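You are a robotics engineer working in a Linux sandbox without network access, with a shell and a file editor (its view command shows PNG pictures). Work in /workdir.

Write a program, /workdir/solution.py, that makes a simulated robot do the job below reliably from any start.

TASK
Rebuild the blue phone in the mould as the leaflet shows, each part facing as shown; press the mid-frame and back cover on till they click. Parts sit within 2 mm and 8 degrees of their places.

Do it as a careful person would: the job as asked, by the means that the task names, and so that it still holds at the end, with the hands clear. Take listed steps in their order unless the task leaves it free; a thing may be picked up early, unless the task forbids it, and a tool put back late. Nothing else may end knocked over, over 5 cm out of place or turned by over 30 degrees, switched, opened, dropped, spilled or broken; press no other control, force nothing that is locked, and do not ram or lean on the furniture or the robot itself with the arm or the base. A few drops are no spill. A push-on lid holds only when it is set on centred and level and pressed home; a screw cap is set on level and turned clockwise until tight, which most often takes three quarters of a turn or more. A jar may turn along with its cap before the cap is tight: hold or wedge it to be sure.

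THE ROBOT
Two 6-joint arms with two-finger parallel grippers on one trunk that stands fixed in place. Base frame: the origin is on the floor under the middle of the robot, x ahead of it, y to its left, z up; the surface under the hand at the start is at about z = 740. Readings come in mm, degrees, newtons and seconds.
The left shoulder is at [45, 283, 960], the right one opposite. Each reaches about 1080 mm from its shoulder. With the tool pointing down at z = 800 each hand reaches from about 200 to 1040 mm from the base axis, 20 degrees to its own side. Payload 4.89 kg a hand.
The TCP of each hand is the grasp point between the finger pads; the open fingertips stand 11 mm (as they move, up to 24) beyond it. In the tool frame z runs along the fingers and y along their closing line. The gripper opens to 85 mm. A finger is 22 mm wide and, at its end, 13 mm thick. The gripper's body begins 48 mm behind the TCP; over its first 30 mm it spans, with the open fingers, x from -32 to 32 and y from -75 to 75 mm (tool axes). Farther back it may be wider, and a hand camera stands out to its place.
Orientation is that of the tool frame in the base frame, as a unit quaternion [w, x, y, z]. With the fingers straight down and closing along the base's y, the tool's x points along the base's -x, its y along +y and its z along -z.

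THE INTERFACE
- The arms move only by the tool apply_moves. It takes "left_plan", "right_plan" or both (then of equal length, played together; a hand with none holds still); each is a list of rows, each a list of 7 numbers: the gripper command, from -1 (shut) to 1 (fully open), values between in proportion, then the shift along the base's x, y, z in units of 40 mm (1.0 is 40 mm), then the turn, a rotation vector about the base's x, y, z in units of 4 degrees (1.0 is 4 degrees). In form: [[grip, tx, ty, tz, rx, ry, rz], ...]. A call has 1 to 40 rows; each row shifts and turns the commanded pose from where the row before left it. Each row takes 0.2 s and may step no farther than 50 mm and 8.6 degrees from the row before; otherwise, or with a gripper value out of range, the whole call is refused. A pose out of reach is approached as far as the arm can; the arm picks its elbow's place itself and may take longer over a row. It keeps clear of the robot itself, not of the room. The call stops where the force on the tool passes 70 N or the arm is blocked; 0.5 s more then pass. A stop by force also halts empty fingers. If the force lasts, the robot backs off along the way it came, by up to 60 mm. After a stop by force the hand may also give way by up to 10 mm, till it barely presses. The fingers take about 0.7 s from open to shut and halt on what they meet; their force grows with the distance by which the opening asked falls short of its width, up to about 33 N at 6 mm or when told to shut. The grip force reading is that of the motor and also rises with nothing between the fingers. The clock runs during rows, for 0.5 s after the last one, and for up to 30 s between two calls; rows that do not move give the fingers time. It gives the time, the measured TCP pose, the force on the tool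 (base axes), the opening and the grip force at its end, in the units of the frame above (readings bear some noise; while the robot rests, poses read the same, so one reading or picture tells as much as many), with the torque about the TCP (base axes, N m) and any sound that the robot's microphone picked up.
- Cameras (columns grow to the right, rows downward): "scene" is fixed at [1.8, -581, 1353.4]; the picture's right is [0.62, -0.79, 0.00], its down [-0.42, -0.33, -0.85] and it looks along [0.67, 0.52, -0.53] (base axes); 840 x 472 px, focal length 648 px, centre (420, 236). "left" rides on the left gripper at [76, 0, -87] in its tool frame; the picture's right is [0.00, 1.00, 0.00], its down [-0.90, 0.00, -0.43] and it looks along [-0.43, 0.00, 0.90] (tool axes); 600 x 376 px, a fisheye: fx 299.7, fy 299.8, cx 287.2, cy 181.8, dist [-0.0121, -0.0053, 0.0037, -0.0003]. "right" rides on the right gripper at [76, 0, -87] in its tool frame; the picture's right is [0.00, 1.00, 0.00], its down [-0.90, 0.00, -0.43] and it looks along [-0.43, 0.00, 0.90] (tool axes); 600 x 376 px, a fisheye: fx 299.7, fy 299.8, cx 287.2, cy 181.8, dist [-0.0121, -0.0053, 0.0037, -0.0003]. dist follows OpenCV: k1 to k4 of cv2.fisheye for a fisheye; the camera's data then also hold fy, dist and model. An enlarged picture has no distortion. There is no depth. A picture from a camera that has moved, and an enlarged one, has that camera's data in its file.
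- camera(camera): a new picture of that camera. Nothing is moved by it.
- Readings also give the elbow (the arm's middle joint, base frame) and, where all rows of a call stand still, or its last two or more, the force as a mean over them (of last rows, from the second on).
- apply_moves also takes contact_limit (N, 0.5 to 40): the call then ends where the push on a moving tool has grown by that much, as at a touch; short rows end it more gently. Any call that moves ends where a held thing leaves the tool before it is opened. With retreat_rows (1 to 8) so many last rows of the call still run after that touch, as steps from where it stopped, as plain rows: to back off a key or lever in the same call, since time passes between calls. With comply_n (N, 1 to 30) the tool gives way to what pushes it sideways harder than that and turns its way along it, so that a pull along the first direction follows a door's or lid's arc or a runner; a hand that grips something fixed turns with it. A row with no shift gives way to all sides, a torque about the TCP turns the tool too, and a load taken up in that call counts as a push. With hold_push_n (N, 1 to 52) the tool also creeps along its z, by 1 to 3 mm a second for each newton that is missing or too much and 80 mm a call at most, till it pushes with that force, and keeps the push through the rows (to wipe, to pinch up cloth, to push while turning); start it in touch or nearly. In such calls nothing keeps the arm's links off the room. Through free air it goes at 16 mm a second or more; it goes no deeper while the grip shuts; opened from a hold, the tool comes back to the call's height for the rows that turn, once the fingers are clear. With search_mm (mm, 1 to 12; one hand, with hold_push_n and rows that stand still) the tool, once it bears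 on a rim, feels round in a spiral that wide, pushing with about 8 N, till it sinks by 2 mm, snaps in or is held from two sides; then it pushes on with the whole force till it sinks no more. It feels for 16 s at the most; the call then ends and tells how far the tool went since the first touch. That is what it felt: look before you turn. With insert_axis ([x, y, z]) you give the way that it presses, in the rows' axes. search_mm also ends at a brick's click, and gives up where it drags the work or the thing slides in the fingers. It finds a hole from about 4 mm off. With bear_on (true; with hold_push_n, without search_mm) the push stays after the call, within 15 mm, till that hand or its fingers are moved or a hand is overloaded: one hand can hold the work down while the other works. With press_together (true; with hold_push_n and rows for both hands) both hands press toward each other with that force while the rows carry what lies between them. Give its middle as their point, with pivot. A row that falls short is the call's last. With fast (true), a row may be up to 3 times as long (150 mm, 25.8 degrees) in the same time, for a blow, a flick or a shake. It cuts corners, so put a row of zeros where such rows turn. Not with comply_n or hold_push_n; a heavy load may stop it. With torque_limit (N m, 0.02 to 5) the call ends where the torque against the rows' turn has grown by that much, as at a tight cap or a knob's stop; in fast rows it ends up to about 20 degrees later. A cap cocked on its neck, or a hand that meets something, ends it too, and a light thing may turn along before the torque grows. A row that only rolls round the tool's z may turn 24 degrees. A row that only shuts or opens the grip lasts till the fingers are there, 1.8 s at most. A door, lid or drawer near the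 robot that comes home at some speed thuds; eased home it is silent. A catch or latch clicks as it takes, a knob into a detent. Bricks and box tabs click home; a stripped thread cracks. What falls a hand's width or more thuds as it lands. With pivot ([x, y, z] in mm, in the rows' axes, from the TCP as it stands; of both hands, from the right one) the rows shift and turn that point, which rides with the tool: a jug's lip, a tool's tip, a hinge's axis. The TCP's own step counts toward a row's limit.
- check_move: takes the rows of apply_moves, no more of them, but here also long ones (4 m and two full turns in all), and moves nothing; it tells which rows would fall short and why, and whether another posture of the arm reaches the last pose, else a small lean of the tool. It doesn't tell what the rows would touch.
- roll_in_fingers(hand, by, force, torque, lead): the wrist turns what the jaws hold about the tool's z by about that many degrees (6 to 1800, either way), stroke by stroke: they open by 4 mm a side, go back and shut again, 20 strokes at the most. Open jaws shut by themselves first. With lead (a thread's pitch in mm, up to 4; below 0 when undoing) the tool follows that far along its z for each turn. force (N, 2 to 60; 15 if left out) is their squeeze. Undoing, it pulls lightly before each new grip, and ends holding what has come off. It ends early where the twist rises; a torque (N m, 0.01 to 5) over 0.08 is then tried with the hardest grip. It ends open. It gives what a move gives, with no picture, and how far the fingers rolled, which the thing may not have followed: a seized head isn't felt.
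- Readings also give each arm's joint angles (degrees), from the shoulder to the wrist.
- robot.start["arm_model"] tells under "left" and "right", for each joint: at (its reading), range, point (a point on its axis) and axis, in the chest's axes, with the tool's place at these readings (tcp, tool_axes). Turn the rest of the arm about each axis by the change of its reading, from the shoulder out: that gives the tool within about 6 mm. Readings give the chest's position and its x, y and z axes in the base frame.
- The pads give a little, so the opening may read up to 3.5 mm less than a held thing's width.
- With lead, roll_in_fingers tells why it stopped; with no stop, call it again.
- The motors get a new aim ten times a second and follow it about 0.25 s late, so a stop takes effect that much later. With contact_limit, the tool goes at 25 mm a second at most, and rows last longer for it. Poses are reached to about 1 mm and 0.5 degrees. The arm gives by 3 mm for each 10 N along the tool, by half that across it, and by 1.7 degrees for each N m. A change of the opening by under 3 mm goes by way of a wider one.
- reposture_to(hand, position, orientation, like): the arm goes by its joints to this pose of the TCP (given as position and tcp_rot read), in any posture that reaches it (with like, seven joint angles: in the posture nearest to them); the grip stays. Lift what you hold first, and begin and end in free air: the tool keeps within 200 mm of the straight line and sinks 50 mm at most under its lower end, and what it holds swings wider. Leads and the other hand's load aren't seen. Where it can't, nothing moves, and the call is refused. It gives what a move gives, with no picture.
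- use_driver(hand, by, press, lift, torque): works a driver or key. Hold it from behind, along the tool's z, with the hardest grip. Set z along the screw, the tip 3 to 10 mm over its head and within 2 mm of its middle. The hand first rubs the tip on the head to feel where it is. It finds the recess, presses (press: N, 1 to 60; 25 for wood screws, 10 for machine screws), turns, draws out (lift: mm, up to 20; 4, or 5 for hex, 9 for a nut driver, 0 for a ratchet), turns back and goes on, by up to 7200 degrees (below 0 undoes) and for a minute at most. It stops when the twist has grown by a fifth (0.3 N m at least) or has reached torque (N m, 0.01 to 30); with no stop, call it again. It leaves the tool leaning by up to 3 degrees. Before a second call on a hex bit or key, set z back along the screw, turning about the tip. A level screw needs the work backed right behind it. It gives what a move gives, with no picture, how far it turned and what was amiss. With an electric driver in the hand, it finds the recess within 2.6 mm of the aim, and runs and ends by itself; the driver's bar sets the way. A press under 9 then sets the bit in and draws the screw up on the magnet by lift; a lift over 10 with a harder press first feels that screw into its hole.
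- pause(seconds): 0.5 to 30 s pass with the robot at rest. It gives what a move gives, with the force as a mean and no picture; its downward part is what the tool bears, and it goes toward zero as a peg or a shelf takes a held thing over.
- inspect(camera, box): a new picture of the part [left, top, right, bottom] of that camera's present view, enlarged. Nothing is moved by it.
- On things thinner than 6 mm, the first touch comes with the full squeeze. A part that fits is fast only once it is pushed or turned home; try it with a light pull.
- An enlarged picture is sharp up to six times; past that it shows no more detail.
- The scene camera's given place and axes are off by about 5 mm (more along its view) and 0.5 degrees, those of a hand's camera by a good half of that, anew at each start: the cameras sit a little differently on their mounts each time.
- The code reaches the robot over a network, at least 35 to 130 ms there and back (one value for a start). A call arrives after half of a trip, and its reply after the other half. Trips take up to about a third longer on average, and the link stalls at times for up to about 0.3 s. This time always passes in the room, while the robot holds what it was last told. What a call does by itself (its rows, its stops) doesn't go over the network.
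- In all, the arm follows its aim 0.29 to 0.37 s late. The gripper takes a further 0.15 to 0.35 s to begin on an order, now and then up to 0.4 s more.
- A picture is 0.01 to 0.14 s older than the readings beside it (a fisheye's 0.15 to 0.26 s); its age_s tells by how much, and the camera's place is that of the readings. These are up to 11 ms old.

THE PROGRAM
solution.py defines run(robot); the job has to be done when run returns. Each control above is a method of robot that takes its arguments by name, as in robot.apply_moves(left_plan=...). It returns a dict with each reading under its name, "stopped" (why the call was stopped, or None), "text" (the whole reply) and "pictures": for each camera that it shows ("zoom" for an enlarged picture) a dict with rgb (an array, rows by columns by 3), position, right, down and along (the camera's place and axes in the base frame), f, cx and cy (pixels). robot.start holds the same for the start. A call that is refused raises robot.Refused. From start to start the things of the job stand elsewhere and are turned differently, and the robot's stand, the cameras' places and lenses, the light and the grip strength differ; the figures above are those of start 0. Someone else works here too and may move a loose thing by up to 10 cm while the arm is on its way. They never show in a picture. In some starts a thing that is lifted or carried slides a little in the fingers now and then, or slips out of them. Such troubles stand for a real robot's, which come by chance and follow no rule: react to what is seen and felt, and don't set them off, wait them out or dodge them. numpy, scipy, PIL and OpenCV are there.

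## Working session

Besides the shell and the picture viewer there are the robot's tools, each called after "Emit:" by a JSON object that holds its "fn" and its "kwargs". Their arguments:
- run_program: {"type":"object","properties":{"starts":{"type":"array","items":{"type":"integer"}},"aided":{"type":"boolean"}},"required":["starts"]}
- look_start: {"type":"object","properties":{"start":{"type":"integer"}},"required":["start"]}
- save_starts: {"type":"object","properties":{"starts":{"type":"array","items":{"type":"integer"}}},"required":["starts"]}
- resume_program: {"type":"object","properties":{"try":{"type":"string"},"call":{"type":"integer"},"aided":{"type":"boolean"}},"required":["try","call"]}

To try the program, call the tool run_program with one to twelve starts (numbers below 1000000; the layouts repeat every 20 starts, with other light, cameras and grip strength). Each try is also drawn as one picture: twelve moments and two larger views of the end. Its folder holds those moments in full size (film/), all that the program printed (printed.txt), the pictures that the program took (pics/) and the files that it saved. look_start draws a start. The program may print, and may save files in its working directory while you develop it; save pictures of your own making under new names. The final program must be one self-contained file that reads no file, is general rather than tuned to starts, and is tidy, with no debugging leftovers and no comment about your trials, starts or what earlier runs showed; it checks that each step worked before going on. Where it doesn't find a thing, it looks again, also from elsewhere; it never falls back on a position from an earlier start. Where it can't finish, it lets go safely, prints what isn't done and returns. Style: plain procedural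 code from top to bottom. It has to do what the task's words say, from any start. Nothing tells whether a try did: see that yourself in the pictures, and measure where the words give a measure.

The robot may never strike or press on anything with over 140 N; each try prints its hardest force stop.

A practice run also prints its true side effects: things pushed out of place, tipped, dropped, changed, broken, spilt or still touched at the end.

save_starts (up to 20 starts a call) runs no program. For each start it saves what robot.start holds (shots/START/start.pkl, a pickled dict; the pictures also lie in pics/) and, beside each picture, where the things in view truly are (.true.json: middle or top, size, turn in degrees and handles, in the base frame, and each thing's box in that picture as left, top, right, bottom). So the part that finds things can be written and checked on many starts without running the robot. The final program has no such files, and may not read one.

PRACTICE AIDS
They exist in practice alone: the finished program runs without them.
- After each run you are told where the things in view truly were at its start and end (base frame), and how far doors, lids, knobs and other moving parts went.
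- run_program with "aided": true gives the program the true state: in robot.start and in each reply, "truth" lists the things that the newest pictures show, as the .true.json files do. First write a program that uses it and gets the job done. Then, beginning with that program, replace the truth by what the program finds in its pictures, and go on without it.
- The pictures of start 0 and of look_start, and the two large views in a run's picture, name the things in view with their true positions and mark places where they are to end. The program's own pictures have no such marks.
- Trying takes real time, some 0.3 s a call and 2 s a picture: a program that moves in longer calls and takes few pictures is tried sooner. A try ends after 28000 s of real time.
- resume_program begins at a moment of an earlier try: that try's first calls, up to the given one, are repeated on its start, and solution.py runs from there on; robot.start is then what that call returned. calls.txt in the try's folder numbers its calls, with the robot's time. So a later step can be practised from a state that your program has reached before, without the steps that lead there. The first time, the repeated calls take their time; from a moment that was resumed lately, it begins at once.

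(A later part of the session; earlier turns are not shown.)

```bash
cd /workdir; cat src/a_geometry.py src/b_models.py src/d_motion.py
```

```text
"""Rebuilds the blue phone in its mould.

Every thing is modelled as a few coloured prisms. The hand cameras find it by matching drawings of that model and
measure it by fitting the model's edges. Lengths are in mm, angles in degrees, poses are 4 x 4 matrices.
"""
from functools import lru_cache
from types import SimpleNamespace

import cv2
import numpy as np
from numpy.linalg import inv, norm
from scipy.ndimage import gaussian_filter1d
from scipy.optimize import least_squares
from scipy.spatial.transform import Rotation


# ---------------------------------------------------------------- geometry

def pose(shift=(0, 0, 0), turn=(0, 0, 0)):
    matrix = np.eye(4)
    matrix[:3, :3] = Rotation.from_rotvec(turn, degrees=True).as_matrix()
    matrix[:3, 3] = shift
    return matrix


def pose_of(six):
    return pose(six[:3], six[3:])


def six_of(matrix):
    return np.r_[matrix[:3, 3], Rotation.from_matrix(matrix[:3, :3]).as_rotvec(degrees=True)]


def carry(matrix, points):
    return np.asarray(points, float) @ matrix[:3, :3].T + matrix[:3, 3]


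def tilt_of(matrix):
    return np.degrees(np.arccos(np.clip(matrix[2, 2], -1, 1)))


def yaw_of(matrix):
    """Turn about z, read from the y axis so that it serves for parts and for a hand that points down."""
    return np.degrees(np.arctan2(-matrix[0, 1], matrix[1, 1]))


def wrap(angle, period=360):
    return (angle + period / 2) % period - period / 2


def swing(start, end):
    """The shortest turn that takes one direction to another."""
    axis = np.cross(start, end)
    angle = np.degrees(np.arctan2(norm(axis), np.dot(start, end)))
    return pose(turn=angle * (axis / norm(axis) if norm(axis) > 1e-9 else np.array([1., 0, 0])))


def rectangle(x, y, width, length, radius=0):
    angles = np.radians([0, 45, 90] if radius else [45])
    corners = []
    for k, (sx, sy) in enumerate([(1, 1), (-1, 1), (-1, -1), (1, -1)]):
        centre = np.array([x + sx * (width / 2 - radius), y + sy * (length / 2 - radius)])
        corners.append(centre + radius * np.c_[np.cos(angles + k * np.pi / 2), np.sin(angles + k * np.pi / 2)])
    return np.vstack(corners)


def circle(x, y, diameter):
    angles = np.arange(16) * np.pi / 8
    return np.c_[x + diameter / 2 * np.cos(angles), y + diameter / 2 * np.sin(angles)]


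def prism(outline, bottom, top, colour=(0, 0, 0), side=None, sharp=True):
    side = 0.6 * np.array(colour) if side is None else side
    return SimpleNamespace(outline=np.array(outline, float), bottom=bottom, top=top, colour=colour, side=side,
                           sharp=sharp)


def patch(outline, height, colour, sharp=True):
    return prism(outline, height, height + 0.03, colour, colour, sharp)


def solid(prisms, spacing=1.0):
    """Faces for casting rays, and sample points along the edges, of a body made of convex prisms."""
    faces, colours, first, points, tangents, corners = [], [], [], [], [], []
    for piece in prisms:
        sides = np.roll(piece.outline, -1, 0) - piece.outline
        lengths = norm(sides, axis=1)
        outward = np.c_[sides[:, 1], -sides[:, 0]] / lengths[:, None]
        first.append(len(faces))
        faces += [(0, 0, 1, piece.top), (0, 0, -1, -piece.bottom)]
        faces += [(*normal, 0, normal @ corner) for normal, corner in zip(outward, piece.outline)]
        colours += [piece.colour, 0.6 * np.array(piece.colour)] + [piece.side] * len(sides)
        for height in [piece.top, piece.bottom] if piece.top - piece.bottom > 0.1 else [piece.top]:
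            for corner, side, length in zip(piece.outline, sides, lengths):
                count = int(length / spacing + 0.7) * piece.sharp
                corners.append((*corner, height))
                points += [(*(corner + side * (i + 0.5) / count), height) for i in range(count)]
                tangents += [(*(side / length), 0)] * count
    faces, corners = np.array(faces, np.float32), np.array(corners)
    middle = (corners.min(0) + corners.max(0)) / 2
    return SimpleNamespace(prisms=prisms, faces=faces, colours=np.array(colours, np.float32), first=np.array(first),
                           owner=np.searchsorted(first, np.arange(len(faces)), 'right') - 1,
                           points=np.array(points), tangents=np.array(tangents), corners=corners, middle=middle,
                           size=np.ptp(corners, axis=0), radius=norm(corners - middle, axis=1).max())


def cast(body, eye, rays, up=(0, 0, 1)):
    """How far each ray goes until it meets the body (inf for a miss), and the colour that it meets, lit from up."""
    light = (1.5 + (body.faces[:, :3] @ up).clip(0)) / (1.5 + body.faces[:, 2].clip(0))
    slope = rays.astype(np.float32) @ body.faces[:, :3].T
    slope[slope == 0] = 1e-9
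    reach = (body.faces[:, 3] - body.faces[:, :3] @ eye.astype(np.float32)) / slope
    entry = np.where(slope < 0, reach, -np.inf)
    enters = np.maximum.reduceat(entry, body.first, axis=1)
    leaves = np.minimum.reduceat(np.where(slope > 0, reach, np.inf), body.first, axis=1)
    enters[(enters > leaves) | (enters < 0)] = np.inf
    face = np.where(body.owner == enters.argmin(1)[:, None], entry, -np.inf).argmax(1)
    return enters.min(1), np.float32(light[:, None] * body.colours)[face]


# ---------------------------------------------------------------- the things
# Each part has its origin in the middle of its underside, x to the right and y toward the mould's arrow.

BLACK, GREY, STEEL, WHITE = (52, 52, 54), (85, 86, 90), (190, 191, 194), (215, 215, 215)
GOLD, COPPER, ORANGE, RED, BLUE = (215, 185, 105), (195, 140, 100), (215, 100, 45), (195, 55, 50), (55, 68, 160)
PAD, FLOOR, RIM = 6.9, 3.05, 4.62
WALLS = [(-25.8, -25.8, -56.8, 56.8), (25.8, 25.8, -56.8, 56.8), (-25.8, 25.8, -56.8, -56.8), (-25.8, 25.8, 56.8, 56.8),
         (-25.8, 25.8, 41.8, 41.8), (-25.8, 25.8, 13.4, 13.4), (-25.8, 23, -38.6, -38.6), (-23, -23, -38.6, 13.4),
         (23, 23, -38.6, 13.4), (-14.8, -14.8, 41.8, 56.8), (-8.5, -8.5, 45.8, 56.8), (8.5, 8.5, 45.8, 56.8),
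         (-8.5, 8.5, 45.8, 45.8), (11.8, 11.8, 42.8, 56.8), (11.8, 25.8, 42.8, 42.8), (-8.8, -8.8, -56.8, -38.6),
         (13.8, 13.8, -56.8, -38.6), (13.8, 25.8, -44.8, -44.8)]
CORNERS = [(1, 1), (-1, 1), (-1, -1), (1, -1)]

BODIES = {
    'mould': solid(
        [prism(rectangle(0, 0, 94, 170, 5), -9, 0, STEEL, sharp=False),
         prism(rectangle(0, 0, 46, 112, 3.3), 0, PAD, ORANGE),
         patch([(10.92, 68.07), (0, 81.9), (-10.92, 68.07)], 0, RED)]
        + [prism(arm, bottom, top, BLACK, BLACK) for sx, sy in CORNERS
           for thick, bottom, top in ((4.92, 0, 7.5), (2.63, 7.5, 9.2))
           for arm in (rectangle(30.9 * sx, (53.7 + thick / 4) * sy, thick, 16.4 + thick / 2),
                       rectangle((22.7 + thick / 4) * sx, 61.9 * sy, 16.4 + thick / 2, thick))], 3),
    'screen frame': solid(
        [prism(rectangle(0, 0, 56, 118, 4.7), 0, FLOOR, STEEL, BLACK), patch(rectangle(0, -12, 30, 34), FLOOR, GREY),
         patch(rectangle(8, 24, 12, 16), FLOOR, (230, 150, 75))]
        + [prism(rectangle((x0 + x1) / 2, (y0 + y1) / 2, x1 - x0 + 1.1, y1 - y0 + 1.1), FLOOR, RIM, BLACK, BLACK)
           for x0, x1, y0, y1 in WALLS], 3),
    'logic board': solid(
        [prism(rectangle(0, 0, 49.6, 26.4, 1), 0, 0.9, (45, 75, 122)),
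         prism(rectangle(-11.57, 0.14, 21.5, 20.6), 0.9, 3.9, STEEL),
         prism(rectangle(14.48, 5.17, 14.9, 11.9), 0.9, 3.5, COPPER),
         prism(rectangle(14.49, -8.39, 12.1, 5.1), 0.9, 3.3, GOLD, BLACK)], 1.5),
    'camera': solid(
        [prism(rectangle(0, 0, 11.85, 11.85, 0.8), 1.2, 4.1, (68, 68, 70), (125, 125, 120)),
         prism(rectangle(0, 0, 11.85, 11.85, 0.8), 0, 1.2, (225, 130, 50), (85, 58, 38)),
         patch(rectangle(-5.35, 0, 1.1, 10.8), 4.1, (155, 153, 148), sharp=False),
         patch(rectangle(0, -5.35, 10.8, 1.1), 4.1, (155, 153, 148), sharp=False),
         prism(circle(0, 0, 7.9), 4.1, 5.3, (45, 45, 46), (45, 45, 46), sharp=False),
         prism(circle(0, 0, 7.2), 5.3, 5.7, (110, 113, 116), (45, 45, 46)),
         patch(circle(0, 0, 5.6), 5.7, (64, 64, 66)), patch(circle(0, 0, 2.2), 5.73, (66, 72, 112), sharp=False)], 0.6),
    'earpiece': solid(
        [prism(rectangle(0, 0, 14.67, 8.63, 1.3), 0, 3.5, STEEL), patch(rectangle(0, 0, 10, 4, 1.8), 3.5, BLACK)], 0.6),
    'jack': solid(
        [prism(rectangle(0, -1.55, 8.9, 9.85, 0.5), 0, 4.2, BLACK), prism(rectangle(0, 4.9, 9, 3.1), 0, 1, BLACK),
         prism(rectangle(0, 4.9, 3.4, 3.1), 1, 3.8, (140, 140, 140))]
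        + [patch(rectangle(x, -4.08, 1.84, 4.02), 4.2, GOLD) for x in (-2.8, 0, 2.8)], 0.6),
    'motor': solid(
        [prism(circle(0, 0, 9.67), 0, 3.5, (200, 160, 75), (155, 120, 50)), patch(circle(0, 0, 7.25), 3.5, RED)], 0.6),
    'port board': solid(
        [prism(rectangle(0, 0, 20.6, 16.2, 0.8), 0, 0.9, (55, 122, 68)),
         prism(rectangle(0, -4.42, 8.57, 7.02), 0.9, 3.73, STEEL),
         prism(rectangle(0, 5.39, 11.03, 3.03), 0.9, 2.54, GOLD, BLACK)], 0.7),
    'speaker': solid(
        [prism(rectangle(0, 0, 14.64, 15.86, 1.3), 0, 4.4, BLACK), patch(circle(0, 0, 11.2), 4.4, WHITE),
         patch(circle(0, 0, 6.4), 4.43, (88, 92, 102))], 0.7),
    'battery': solid(
        [prism(rectangle(0, 0, 43.65, 49.45, 1), 0, 4.2, (62, 62, 64)),
         patch(rectangle(0, 21.2, 43.1, 7.04), 4.2, (215, 175, 35)),
         patch(rectangle(13.08, 22.18, 9, 3.47), 4.23, COPPER),
         patch(rectangle(-6.29, -16.57, 21.84, 8.41), 4.2, (170, 170, 170))], 1.5),
    'mid-frame': solid(
        [prism(rectangle(0, 0, 56, 118, 4.1), 0, 5.85, (62, 62, 62)),
         patch(rectangle(-0.19, -4.49, 44.2, 85.3, 1.5), 5.85, STEEL),
         patch(rectangle(-4.69, 41.58, 25.2, 9.1, 1.5), 5.85, STEEL),
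         patch(rectangle(11.81, 27.03, 11.85, 13.87, 1), 5.88, GREY),
         patch(rectangle(-4.17, 14, 10.78, 8.79), 5.88, BLACK)], 3),
    'back cover': solid(
        [prism(rectangle(0, 0, 59.2, 121.2, 5), 0, 7.1, BLUE, BLUE),
         prism(rectangle(0, 0, 56.6, 118.6, 3.7), 7.1, 8.4, BLUE, BLUE),
         patch(rectangle(18.13, 49.03, 15, 15, 3), 8.4, BLACK), patch(circle(5.44, 51.73, 4.1), 8.4, (225, 222, 195)),
         patch(circle(18.3, 49.2, 9.2), 8.43, GREY), patch(circle(18.3, 49.2, 7), 8.46, (35, 35, 38))]
        + [patch(rectangle(-21.9 + 2.42 * k, -48.65, 1, 5.3), 8.4, (25, 28, 45)) for k in range(5)], 2),
}

# What is fixed to the bench, in the mould's axes: x, y, width, length and top. The mould's plate is at height 0.
BENCH_HEIGHT, TABLE, BENCH_EDGE, BENCH_SIDE, LEAFLET_FOOT = 740, -9, -182, 316, 178
FIXTURES = [(0, 0, 98, 170, 0), (-168, 5.5, 178, 296, -6), (169, 5.5, 178, 217, -6),
            (-122.5, 123.5, 63, 7, 2), (-122.5, 39.3, 64.5, 7, 2), (-213.4, -26.1, 60, 7, 2), (-122.5, -28.4, 45, 7, 2),
            (-213.4, -110.2, 60, 7, 2), (-122.5, -107.8, 45, 7, 2), (-213.5, 77.2, 32, 38, 2), (135.5, 70.6, 38, 20, 2),
            (215.2, 70.6, 9, 9, 2), (112.2, 5.2, 7, 10, 2), (168, 5.2, 11, 7, 2), (224.2, 5.2, 7, 7, 2),
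            (130.2, -60, 15, 12, 2), (200, -60, 12, 13, 2), (440, -79, 120, 122, 67), (-450, 80, 124, 150, 25)]

# The leaflet: where each part goes on the screen frame, in order.
SEATS = {'logic board': (0, 27.6, FLOOR), 'camera': (18.8, 49.8, FLOOR), 'earpiece': (0, 51.3, FLOOR),
         'jack': (-20.3, 49.3, FLOOR), 'motor': (19.8, -50.8, FLOOR), 'port board': (2.5, -47.7, FLOOR),
         'speaker': (-17.3, -47.7, FLOOR), 'battery': (0, -12.6, FLOOR), 'mid-frame': (0, 0, 3.65),
         'back cover': (0, 0, 3.05)}
ORDER, PRESSED = ['screen frame', *SEATS], ['mid-frame', 'back cover']
SYMMETRY = {'earpiece': 180, 'speaker': 180, 'motor': 15}

# How far over its underside the fingertips best hold a part, and how far over its seat it may first come to rest.
GRIP_HEIGHTS = {'logic board': -1, 'port board': -1, 'battery': 0.5, 'mid-frame': 1.2, 'back cover': 2.2}
REST_HEIGHTS = {'screen frame': 0.6, 'mid-frame': 2.4, 'back cover': 3}


# ---------------------------------------------------------------- the hands
# A hand's aim is the pose that it was last sent to, which is closer to the truth than a single reading.

DOWN = pose(turn=(0, 180, 0))
WRIST_RANGE, CLEAR_HEIGHT = 165, 105
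world = SimpleNamespace()


class Trouble(Exception):
    """A step can't be finished."""


def reading(side):
    w, x, y, z = world.reply[side + '_tcp_rot']
    return pose(world.reply[side + '_position'], Rotation.from_quat([x, y, z, w]).as_rotvec(degrees=True))


def new_hand(side):
    lens = world.reply['pictures'][side]
    axes = Rotation.from_matrix(np.c_[lens['right'], lens['down'], lens['along']]).as_rotvec(degrees=True)
    opening = world.reply[side + '_opening']
    return SimpleNamespace(side=side, sign=1 if side == 'left' else -1, aim=reading(side), asked=min(opening, 85),
                           opening=opening, lens=lens, mount=inv(reading(side)) @ pose(lens['position'], axes))


def tip_length(opening):
    """How far the fingertips stand beyond the TCP."""
    return np.sqrt(57.15 ** 2 - (opening / 2 - 5.4) ** 2) - 32.5


def upright(position, yaw):
    return pose(position, (0, 0, yaw)) @ DOWN


def easy_yaw(hand, position):
    """The yaw at which the wrist is in the middle of its range."""
    x, y = position[0] - 60, position[1] - 420 * hand.sign
    return np.degrees(np.arctan2(y, x) + hand.sign * np.arcsin(min(1, 127 / np.hypot(x, y))))


def wrist_turn(hand, tool):
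    return wrap(yaw_of(tool) - easy_yaw(hand, tool[:3, 3]))


def line(hand, start, end, stride):
    """Poses along a straight line, turning the way that keeps the wrist within its range."""
    yaws = [easy_yaw(hand, tool[:3, 3]) + wrist_turn(hand, tool) for tool in (start, end)]
    leans = [six_of(pose(turn=(0, 0, -yaw)) @ tool @ DOWN)[3:] for yaw, tool in zip(yaws, (start, end))]
    turn = abs(yaws[1] - yaws[0]) + norm(leans[1] - leans[0])
    count = int(max(norm(end[:3, 3] - start[:3, 3]) / stride, turn / 8) + 0.999)
    steps = [np.linspace(*ends, count + 1)[1:] for ends in ((start[:3, 3], end[:3, 3]), yaws, leans)]
    return [pose(position, (0, 0, yaw)) @ pose(turn=lean) @ DOWN for position, yaw, lean in zip(*steps)]


def path_through(hand, poses, stride):
    return [hand.aim] + [tool for ends in zip([hand.aim, *poses], poses) for tool in line(hand, *ends, stride)]


def play(hand, rows, **options):
    """Runs rows with the present grip, and gives the reason if they were stopped."""
    grip = np.clip(hand.asked / 42.5 - 1, -1, 1)
    for first in range(0, len(rows), 40):
        plan = [[float(grip), *map(float, row)] for row in rows[first:first + 40]]
        world.reply = world.robot.apply_moves(**{hand.side + '_plan': plan}, **options)
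        world.sounds += str(world.reply.get('heard') or '')
        if world.reply['stopped']:
            break
    hand.opening = world.reply[hand.side + '_opening']
    return world.reply['stopped']


def move(hand, *poses, stride=45, rest=1, **options):
    """Goes through the poses in turn, and gives the reason if it was stopped on the way."""
    path = path_through(hand, poses, stride)
    rows = [[*(after - before)[:3, 3] / 40, *six_of(after @ inv(before))[3:] / 4]
            for before, after in zip(path, path[1:])]
    stopped = play(hand, rows + [[0] * 6] * rest, **options)
    error = six_of(inv(poses[-1]) @ reading(hand.side))
    astray = stopped or norm(error[:3]) > 4 or norm(error[3:]) > 1.5
    hand.aim = reading(hand.side) if astray else poses[-1] @ pose_of(0.15 * error)
    return stopped


def set_opening(hand, opening):
    hand.asked = opening
    play(hand, [[0] * 6] * 3)


def touch(hand, goal, stride=1.0):
    """Goes gently toward a pose until something is met, and gives the distance by which it fell short."""
    way = goal[:3, 3] - hand.aim[:3, 3]
    way /= norm(way)
    if not move(hand, goal, stride=stride, rest=2, contact_limit=3):
        return 0
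    short = max(0.01, (goal[:3, 3] - hand.aim[:3, 3]) @ way)
    hand.aim = pose(-short * way) @ goal
    return short


def back_off(hand, distance):
    return move(hand, hand.aim @ pose((0, 0, -distance)), stride=10)


def raised(place, rise):
    return pose((0, 0, rise)) @ place


def turning_points(start, end):
    """The poses between which the hand turns, well away from the leaflet."""
    return [pose(-max(0, on_bench(tool[:3, 3])[1] - 110) * world.mould[:3, 1]) @ tool for tool in (start, end)]


def travel(hand, goal):
    """Goes up, across and down."""
    above = [raised(tool, max(0, world.mould[2, 3] + CLEAR_HEIGHT - tool[2, 3])) for tool in (hand.aim, goal)]
    return move(hand, above[0], *turning_points(*above), above[1], goal, rest=2)


def on_bench(points):
    """Points of the base frame in the mould's axes."""
    return carry(inv(world.mould), points)


def rest_pose(hand):
    return upright((450, 600 * hand.sign, 1050), 0)


def change_hands():
    travel(world.hand, rest_pose(world.hand))
    world.hand, world.idle = world.idle, world.hand


def hand_for(point):
    if point[1] * world.hand.sign < -110:
        change_hands()
    return world.hand


def square_yaw(hand, point):
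    """The easiest yaw that is square to the mould."""
    return easy_yaw(hand, point) + wrap(yaw_of(world.mould) - easy_yaw(hand, point), 90)


def finger_bodies(hand):
    """The fingers as they hide things from the camera, with some margin."""
    shape = [(-0.15, -0.3), (8.5, -0.3), (18, 14), (42, 65), (-0.15, 65)]
    finger = solid([prism(shape, -12, 12)], 100)
    lying = np.array([[0, 0, -1, 0], [1, 0, 0, hand.opening / 2], [0, -1, 0, tip_length(hand.opening)], [0, 0, 0, 1]])
    return [(finger, hand.aim @ pose(turn=(0, 0, half)) @ lying) for half in (0, 180)]


def look(hand, point, radius):
    """An enlarged view of what lies within radius of a point."""
    camera, lens = hand.aim @ hand.mount, hand.lens
    toward = carry(inv(camera), point)
    matrix = np.array([[lens['f'], 0, lens['cx']], [0, lens['fy'], lens['cy']], [0, 0, 1]])
    centre = cv2.fisheye.projectPoints(toward.reshape(1, 1, 3), np.zeros(3), np.zeros(3), matrix,
                                       np.array(lens['dist'], float))[0].ravel()
    size = np.array(lens['rgb'].shape[1::-1])
    half = int(np.clip(lens['f'] * np.arctan(radius / norm(toward)), 48, size[1] / 2))
    u, v = np.clip(centre, half, size - half).astype(int).tolist()
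    zoom = world.robot.inspect(camera=hand.side, box=[u - half, v - half, u + half, v + half])['pictures']['zoom']
    smooth, centre = cv2.GaussianBlur(np.float32(zoom['rgb']), (0, 0), 0.8), np.array([zoom['cx'], zoom['cy']]) - 0.5
    return SimpleNamespace(rgb=zoom['rgb'], smooth=smooth, f=zoom['f'], centre=centre, camera=camera, play=0.9,
                           fingers=finger_bodies(hand))


def viewpoint(hand, point, yaw, distance, slant):
    """The pose of the hand, pointing down, whose camera sees a point at this distance and slant."""
    tool = upright(point, yaw)
    camera = distance * np.array([np.sin(np.radians(slant)), 0, -np.cos(np.radians(slant))])
    return tool @ pose(camera - hand.mount[:3, 3])


def view_from(hand, point, radius, yaw, distance, slant):
    hand.asked = 85
    travel(hand, viewpoint(hand, point, yaw, distance, slant))
    return look(hand, point, radius)


def close_views(point, radius, attempt):
    """Two views of a point from well apart and from above the leaflet's slope; from elsewhere at the next attempt."""
    hand, distance = hand_for(point), 205 + radius / 2 + 1.6 * max(0, on_bench(point)[1] - LEAFLET_FOOT)
    turns = np.array((60, -60) if wrist_turn(hand, hand.aim) > 0 else (-60, 60)) + wrap(50 * attempt, 150)
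    return [view_from(hand, point, radius, easy_yaw(hand, point) + turn, distance, 25) for turn in turns]
```

```bash
cd /workdir; cat src/e_plan.py
```

```text
# ---------------------------------------------------------------- planning
# Heights are mapped in the mould's axes. A grasp is the pose of the point between the fingertips.

MAP_CORNER, MAP_SHAPE, CELLS = np.array([-560, -340]), (1400, 2240), 2
GAP, TIPPING_TILT = 2.5, 100


def is_small(name):
    return BODIES[name].radius < 15


def is_large(name):
    return BODIES[name].radius > 50


def centre_of(name):
    return carry(world.parts[name], BODIES[name].middle)


def others(name, among=None):
    return {other: place for other, place in world.parts.items() if other != name and (among is None or other in among)}


def seat_of(name):
    """Where a part belongs."""
    if name == 'screen frame':
        return raised(world.mould, PAD)
    return world.parts['screen frame'] @ pose(SEATS[name])


def nearest_seat(name, place):
    """The seat, turned as far toward a pose as the part's symmetry allows."""
    turn = yaw_of(inv(seat_of(name)) @ place)
    return seat_of(name) @ pose(turn=(0, 0, turn - wrap(turn, SYMMETRY.get(name, 360))))


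def deviation(name, place, target):
    """How far a part's corners are from those of a target pose: at most sideways, and their heights over it."""
    corners = hull_points(name)
    errors = carry(inv(target) @ place, corners) - corners
    return norm(errors[:, :2], axis=1).max(), errors[:, 2]


def off_seat(name):
    return deviation(name, world.parts[name], nearest_seat(name, world.parts[name]))[0]


def cells_of(points):
    return np.clip(np.rint((points[..., :2] - MAP_CORNER) * CELLS), 0, np.array(MAP_SHAPE[::-1]) - 1).astype(np.int32)


def paint(heights, piece, place):
    corners = carry(place, [(*corner, z) for corner in piece.outline for z in (piece.bottom, piece.top)])
    cells = cells_of(corners)
    low, high = cells.min(0), cells.max(0) + 1
    inside = cv2.fillConvexPoly(np.zeros((high - low)[::-1], np.uint8), cv2.convexHull(cells - low), 1) > 0
    top = np.full(inside.shape, corners[:, 2].max())
    if abs(place[2, 2]) > 0.5:
        origin = carry(place, (0, 0, piece.top if place[2, 2] > 0 else piece.bottom))
        spots = np.dstack(np.meshgrid(*map(np.arange, low, high))) / CELLS + MAP_CORNER
        top = np.minimum(top, origin[2] - (spots - origin[:2]) @ place[:2, 2] / place[2, 2])
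    window = heights[low[1]:high[1], low[0]:high[0]]
    window[inside] = np.maximum(window, top)[inside]


def height_map(parts):
    heights = np.full(MAP_SHAPE, TABLE, np.float32)
    heights[:(BENCH_EDGE - MAP_CORNER[1]) * CELLS] = -100
    for piece in [prism(rectangle(*fixture[:4]), TABLE, fixture[4]) for fixture in FIXTURES] + BODIES['mould'].prisms:
        paint(heights, piece, np.eye(4))
    for name, place in parts.items():
        for piece in BODIES[name].prisms:
            paint(heights, piece, inv(world.mould) @ place)
    return heights


def widened(heights, margin):
    return cv2.dilate(heights, np.ones((int(2 * margin * CELLS) + 1,) * 2, np.uint8))


def clearance(heights, points):
    """How high points of the base frame are above the map."""
    local = on_bench(points)
    cells = cells_of(local)
    return local[..., 2] - heights[cells[..., 1], cells[..., 0]]


def hand_points(width):
    """Points under the fingers, as they go between this width and GAP more a side, and under the rest of the hand."""
    outward = np.linspace(0, GAP + 13, 9)
    fingers = [(x, side * (width / 2 + y), -max(0, y - GAP - 7) / 4)
               for x in np.linspace(-11, 11, 11) for y in outward for side in (-1, 1)]
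    flanks = [(x, side * (width / 2 + y), z)
              for x in (-11, 11) for y in outward[::2] for z in (-3, -6, -10, -15) for side in (-1, 1)]
    links = [(x, side * (width / 2 + 32), -40) for x in (-20, 20) for side in (-1, 1)]
    body = [(x, y, -54) for x in (-32, 0, 32) for y in (-75, -40, 0, 40, 75)]
    camera = [(x, y, -75) for x in (60, 105) for y in (-28, 28)]
    wrist = [(x, y, z) for z, across in ((-160, 110), (-280, 220)) for x, y in circle(0, 0, across)[::2]]
    return np.array(fingers + flanks + links + body + camera + wrist)


def leaflet_overlap(points, part):
    """How far points reach to where the leaflet may lean: behind a part, or between it and the middle of the bench."""
    (x, y, z), (aside, ahead, _) = on_bench(points).T, on_bench(part)
    depth = y - LEAFLET_FOOT - 0.7 * (z - TABLE)
    behind = depth.max() - max(0, ahead + 10 - LEAFLET_FOOT) if ahead < LEAFLET_FOOT + 35 else 0
    beside = np.minimum(depth, abs(aside) - 15 - x * np.sign(aside)).max() if abs(aside) > 130 else 0
    return max(0, behind, beside)


def hull_points(name):
    """Points along the edges of the shape that the fingers meet."""
    body = BODIES[name]
    outline = body.prisms[0].outline if name == 'motor' or is_large(name) else rectangle(0, 0, *body.size[:2], 0.3)
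    return solid([prism(outline, 0, min(body.size[2], max(4.0, body.prisms[0].top)))], 1).points


def leading(flags):
    """How many flags are set before the first that isn't."""
    return np.argmin(np.r_[flags, False])


def grasp_frames(name, plain):
    """Axes for a hand that closes across the part: plain ones, or those skewed, pitched or rolled against it."""
    yaws = range(0, 360, 15 if name == 'motor' else 90)
    turns = [(yaw, pitch, 0) for yaw in yaws for pitch in range(-165, 181, 15) if plain == (pitch == 0)]
    if is_small(name) and not plain:
        turns += [(yaw, 0, 0) for yaw in range(0, 360, 15) if yaw not in yaws]
    elif not plain:
        turns += [(yaw, pitch, roll) for yaw in yaws for pitch in (0, 180) for roll in range(-28, 29, 4) if roll]
    centre, frames = world.parts[name] @ pose(BODIES[name].middle), []
    for yaw, pitch, roll in turns:
        square = centre @ pose(turn=(0, 0, yaw)) @ DOWN @ pose(turn=(0, pitch, 0))
        frame = square @ pose(turn=(roll, 0, 0))
        if tilt_of(frame @ DOWN) < 63 and abs(frame[2, 1]) <= abs(square[2, 1]):
            frames.append((pitch, roll, frame))
    return frames


def grasps(name, plain):
    """Grasps in each of those frames, slid along the pads and as deep as there is room and need."""
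    around = {other: place for other, place in others(name).items()
              if (name, other) != ('back cover', 'mid-frame') or other not in world.placed}
    points, heights = carry(world.parts[name], hull_points(name)), height_map(around)
    tight, roomy = widened(heights, 1), widened(heights, 2.5)
    rises = GRIP_HEIGHTS.get(name, 0) + np.arange(0, 10, 0.5)
    found = []
    for pitch, roll, frame in grasp_frames(name, plain):
        local = carry(inv(frame), points)
        longest, rounding = abs(local[:, 0]).max() + 7, 3 * abs(np.sin(np.radians(pitch))) * (name == 'motor')
        for slide in np.linspace(-longest, longest, 2 * int(longest / (1.5 if is_small(name) else 3)) + 1):
            under, near = (local[abs(local[:, 0] - slide) < half] for half in (10, 12.5))
            if len(under) < 6 or np.ptp(near[:, 1]) > 76:
                continue
            width = np.ptp(near[:, 1])
            sides = [under[abs(under[:, 1] - end) < 0.6] for end in (under[:, 1].min(), under[:, 1].max())]
            deepest = frame @ pose((slide, near[:, 1].min() + width / 2, under[:, 2].max()))
            swept = carry(deepest, hand_points(width)) - rises[:, None, None] * deepest[:3, 2]
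            free = clearance(tight, swept).min(1) > -0.4
            if not free[-1]:
                continue
            step = len(free) - leading(free[::-1])
            bite = under[:, 2].max() - max(0, rises[step]) - max(side[:, 2].min() for side in sides) - rounding
            if bite > 0.9 and width - np.ptp(under[:, 1]) < 0.5:
                found.append(SimpleNamespace(
                    pose=deepest @ pose((0, 0, -rises[step])), width=width, pitch=pitch, roll=roll, slide=slide,
                    rise=rises[step], bite=bite, length=min(np.ptp(side[:, 0]) for side in sides),
                    grounded=clearance(heights, swept[step]).min() < 0.2,
                    cramp=np.clip(-0.4 - clearance(roomy, swept[step]).min(), 0, 2),
                    leaflet=leaflet_overlap(swept[step], frame[:3, 3])))
    return found


def release_height(name, fingers, heights):
    """How high over its seat a part is let go, so that neither it nor these points of the fingers touch anything."""
    return max(REST_HEIGHTS.get(name, RIM - FLOOR), -clearance(heights, fingers).min()) + 0.7


def greatest_lean(pitch):
    """How far the hand can lean near the bench, which is less where that brings its camera down."""
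    return 55 if pitch > 0 else 28


def tried(tips):
    """About how many grasps or drags have already failed near this pose."""
    return sum(np.exp(-norm(six_of(inv(tips) @ failed) / [4, 4, 4, 20, 20, 20])) for failed in world.failed)


def best_grasp(hand, name, to_seat, plain):
    """The best grasp. Its seat is where the part can go straight away, or None if it has to be laid down first.

    One camera can't tell how deep a small part sits in the fingers, so it goes to its seat only from a grasp in which
    its underside is flush with the fingertips, both having stood on the same ground.
    """
    place = world.parts[name]
    in_phone = widened(height_map(others(name, world.placed)), 1)
    options = [grasp for grasp in grasps(name, plain) if abs(wrist_turn(hand, grasp.pose)) < WRIST_RANGE]
    for grasp in options:
        grasp.flush = plain and tilt_of(place) < 0.01 and grasp.rise == 0 and grasp.grounded
        grasp.seat, onward = None, 12
        if to_seat and plain and abs(grasp.slide) < 40 and (grasp.flush or not is_small(name)):
            for turn in range(0, 360, SYMMETRY.get(name, 360)):
                seat = seat_of(name) @ pose(turn=(0, 0, turn))
                end = seat @ inv(place) @ grasp.pose
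                drop = release_height(name, carry(end, hand_points(grasp.width)), in_phone)
                twist = abs(wrist_turn(hand, end))
                if twist < WRIST_RANGE and drop + twist / 150 < onward:
                    grasp.seat, onward = seat, drop + twist / 150
        left_over = abs(grasp.pitch) - greatest_lean(grasp.pitch)
        weakness = 3 * max(0, 3.4 - grasp.bite) + 0.3 * max(0, 9 - grasp.length) * (name != 'motor')
        grasp.cost = (onward + weakness * (2.5 if is_large(name) else 1) + 0.1 * abs(grasp.slide)
                      + grasp.cramp + 0.2 * grasp.leaflet + 6 * tried(grasp.pose)
                      + abs(wrist_turn(hand, grasp.pose)) / 150 + tilt_of(grasp.pose @ DOWN) / 15 + abs(grasp.roll) / 7
                      + max(0, left_over - 40) / 4 + 8 * (left_over > TIPPING_TILT)
                      + 0.15 * (9 - grasp.slide * np.sign(grasp.pitch)) * (abs(grasp.pitch) > 30) * is_small(name))
    return min(options, key=lambda grasp: grasp.cost, default=None)


def choose_grasp(hand, name, to_seat):
    options = [best_grasp(hand, name, to_seat, True)]
    if options[0] is None or options[0].cost > 16:
        options.append(best_grasp(hand, name, to_seat, False))
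    return min(filter(None, options), key=lambda grasp: grasp.cost, default=None)


def inset(points, distance):
    """Points drawn in toward the upright line through their middle."""
    outward = (points - points.mean(0)) * [1, 1, 0]
    return points - distance * outward / (norm(outward, axis=1)[:, None] + 1e-9)


def fingerholds(hand, name):
    """Poses in which the shut fingertips press on a part and on nothing else, each with a cost, the best first."""
    heights, around, centre = height_map(world.parts), height_map(others(name)), centre_of(name)
    own, tight = np.where(heights > around, heights, -100), widened(around, 1)
    offsets, fingers = np.mgrid[-18:19:2, -18:19:2, 0:1].reshape(3, -1).T, hand_points(-2 * GAP)
    options = []
    for yaw in range(0, 360, 15):
        tips = upright(centre, yaw)
        points = carry(tips, fingers) + offsets[:, None]
        gaps = clearance(own, points)
        rises = -gaps.min(1)
        room = clearance(tight, points).min(1) + rises
        contact = (gaps + rises[:, None] < 0.3).sum(1)
        for offset, rise, count in zip(*(values[room > 0.8] for values in (offsets, rises, contact))):
            if rise > 0 and abs(wrist_turn(hand, tips)) < WRIST_RANGE:
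                place = pose(offset + (0, 0, rise)) @ tips
                cover = max(0, offset @ tips[:3, 0])
                options.append((6 / count + (norm(offset) + cover) / 10 + 6 * tried(place), place))
    return sorted(options, key=lambda option: option[0])


def heading(name, shift):
    """A pose that stands for where a drag begins and which way it goes."""
    return pose(centre_of(name)) @ swing((0, 0, 1), shift)


def free_run(name, path, heights):
    """How many steps of a path a part can slide before it meets something or comes to a drop."""
    centre, ground = centre_of(name), -widened(-heights, 2 + BODIES[name].radius / 2.5)
    core = inset(carry(world.parts[name], hull_points(name)), 1.5)
    core[:, 2] += 1 + is_large(name) + np.clip(-clearance(heights, core), 0, 3)
    falls = clearance(ground, centre + path[:, 0]) > clearance(ground, centre) + 3.5
    return leading((clearance(heights, core + path).min(1) > 0) & ~falls)


def onward_cost(hand, name, shift, to_seat, plain):
    """What it would cost to slide a part and then to grasp it."""
    place, doubt = world.parts[name], tried(heading(name, shift))
    world.parts[name] = pose(shift) @ place
    grasp = best_grasp(hand, name, to_seat, True) if plain else choose_grasp(hand, name, to_seat)
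    world.parts[name] = place
    return 7 + 6 * doubt + (grasp.cost if grasp else 40)


def choose_drag(hand, name, to_seat):
    """How the shut fingertips best drag a part by its top to where it can be grasped well."""
    centre, heights = centre_of(name), height_map(others(name))
    tight, holds, options = widened(heights, 1), fingerholds(hand, name)[:150], []
    for angle in np.radians(yaw_of(world.mould) + np.arange(0, 360, 30)):
        path = np.arange(1, 19)[:, None, None] * np.array([np.cos(angle), np.sin(angle), 0])
        room, drags = free_run(name, path, heights), []
        for cost, tips in holds:
            swept = carry(tips, hand_points(-2 * GAP)) + path
            distance = min(room, leading(clearance(tight, swept).min(1) > 0.5))
            if distance >= 4:
                drags.append(SimpleNamespace(pose=tips, shift=path[distance - 1, 0], turn=0,
                                             cost=cost - distance / 6 + 0.3 * leaflet_overlap(swept[-1], centre)))
        if drags:
            options.append(min(drags, key=lambda drag: drag.cost))
            slippery = tilt_of(world.parts[name]) / 2 * (name in PRESSED)
            options[-1].cost += slippery + onward_cost(hand, name, options[-1].shift, to_seat, True)
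    return min(options, key=lambda drag: drag.cost, default=None)


def choose_push(hand, name, to_seat):
    """How the shut fingertips best push a long part by one end to where it can be grasped well."""
    place, centre, heights = world.parts[name], centre_of(name), height_map(others(name))
    tight, options = widened(heights, 1), []
    for yaw in yaw_of(place) + np.array([90, 270]):
        axes = upright(centre, yaw)
        along, across, depth = carry(inv(axes) @ place, hull_points(name)).T
        path, about = np.arange(1, 55)[:, None, None] * axes[:3, 0], 180 * (abs(wrist_turn(hand, axes)) > 150)
        for distance in range(free_run(name, path, heights), 10, -24):
            pushes = []
            for aside in range(-20, 21, 4):
                tips = axes @ pose((along.min() - 14, aside, 0), (0, 0, about))
                swept = carry(tips, hand_points(-2 * GAP)) + path[:distance]
                rise = 0.8 - clearance(tight, swept).min()
                if depth[(along < along.min() + 5) & (abs(across - aside) < 6)].min(initial=99) + rise < -2.5:
                    cost = abs(aside) / 5 + 0.3 * leaflet_overlap(np.vstack(swept), centre)
                    pushes.append(SimpleNamespace(pose=raised(tips, rise), shift=path[distance - 1, 0], cost=cost))
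            if pushes:
                options.append(min(pushes, key=lambda push: push.cost))
                options[-1].cost += onward_cost(hand, name, options[-1].shift, to_seat, False)
    return min(options, key=lambda push: push.cost, default=None)


def choose_nudge(hand, name):
    """The drag that takes a part from the rim of its seat into it, or None."""
    holds, seat = fingerholds(hand, name), nearest_seat(name, world.parts[name])
    shift = (carry(seat, BODIES[name].middle) - centre_of(name)) * [1, 1, 0]
    turn = yaw_of(seat @ inv(world.parts[name]))
    return SimpleNamespace(pose=holds[0][1], shift=shift * (1 + 1 / (norm(shift) + 0.2)), turn=turn) if holds else None


def free_spot(name, turn):
    """A pose for a part, turned by a multiple of 90 from the mould, on a clear flat piece of the bench nearby."""
    heights = height_map({})
    heights[height_map({**others(name), 'mould': raised(world.mould, 1)}) > heights] = 100
    spots = np.mgrid[-320:321:5, (-120 if is_small(name) else -150):121:5].reshape(2, -1).T
    cells = tuple(cells_of(spots).T[::-1])
    cost = norm(spots - 0.7 * on_bench(centre_of(name))[:2], axis=1)
    for margin, weight in (25, 30 if is_small(name) else 1), (19, 20), (4, 100):
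        room = np.int32(CELLS * (BODIES[name].size[:2] + 2 * margin))
        kernel = np.ones(room if turn % 180 else room[::-1], np.uint8)
        ground = cv2.dilate(heights, kernel)[cells]
        cost += weight * (ground - cv2.erode(heights, kernel)[cells])
    cost += 100 * np.maximum(0, ground)
    return world.mould @ pose((*spots[cost.argmin()], ground[cost.argmin()]), (0, 0, turn))
```

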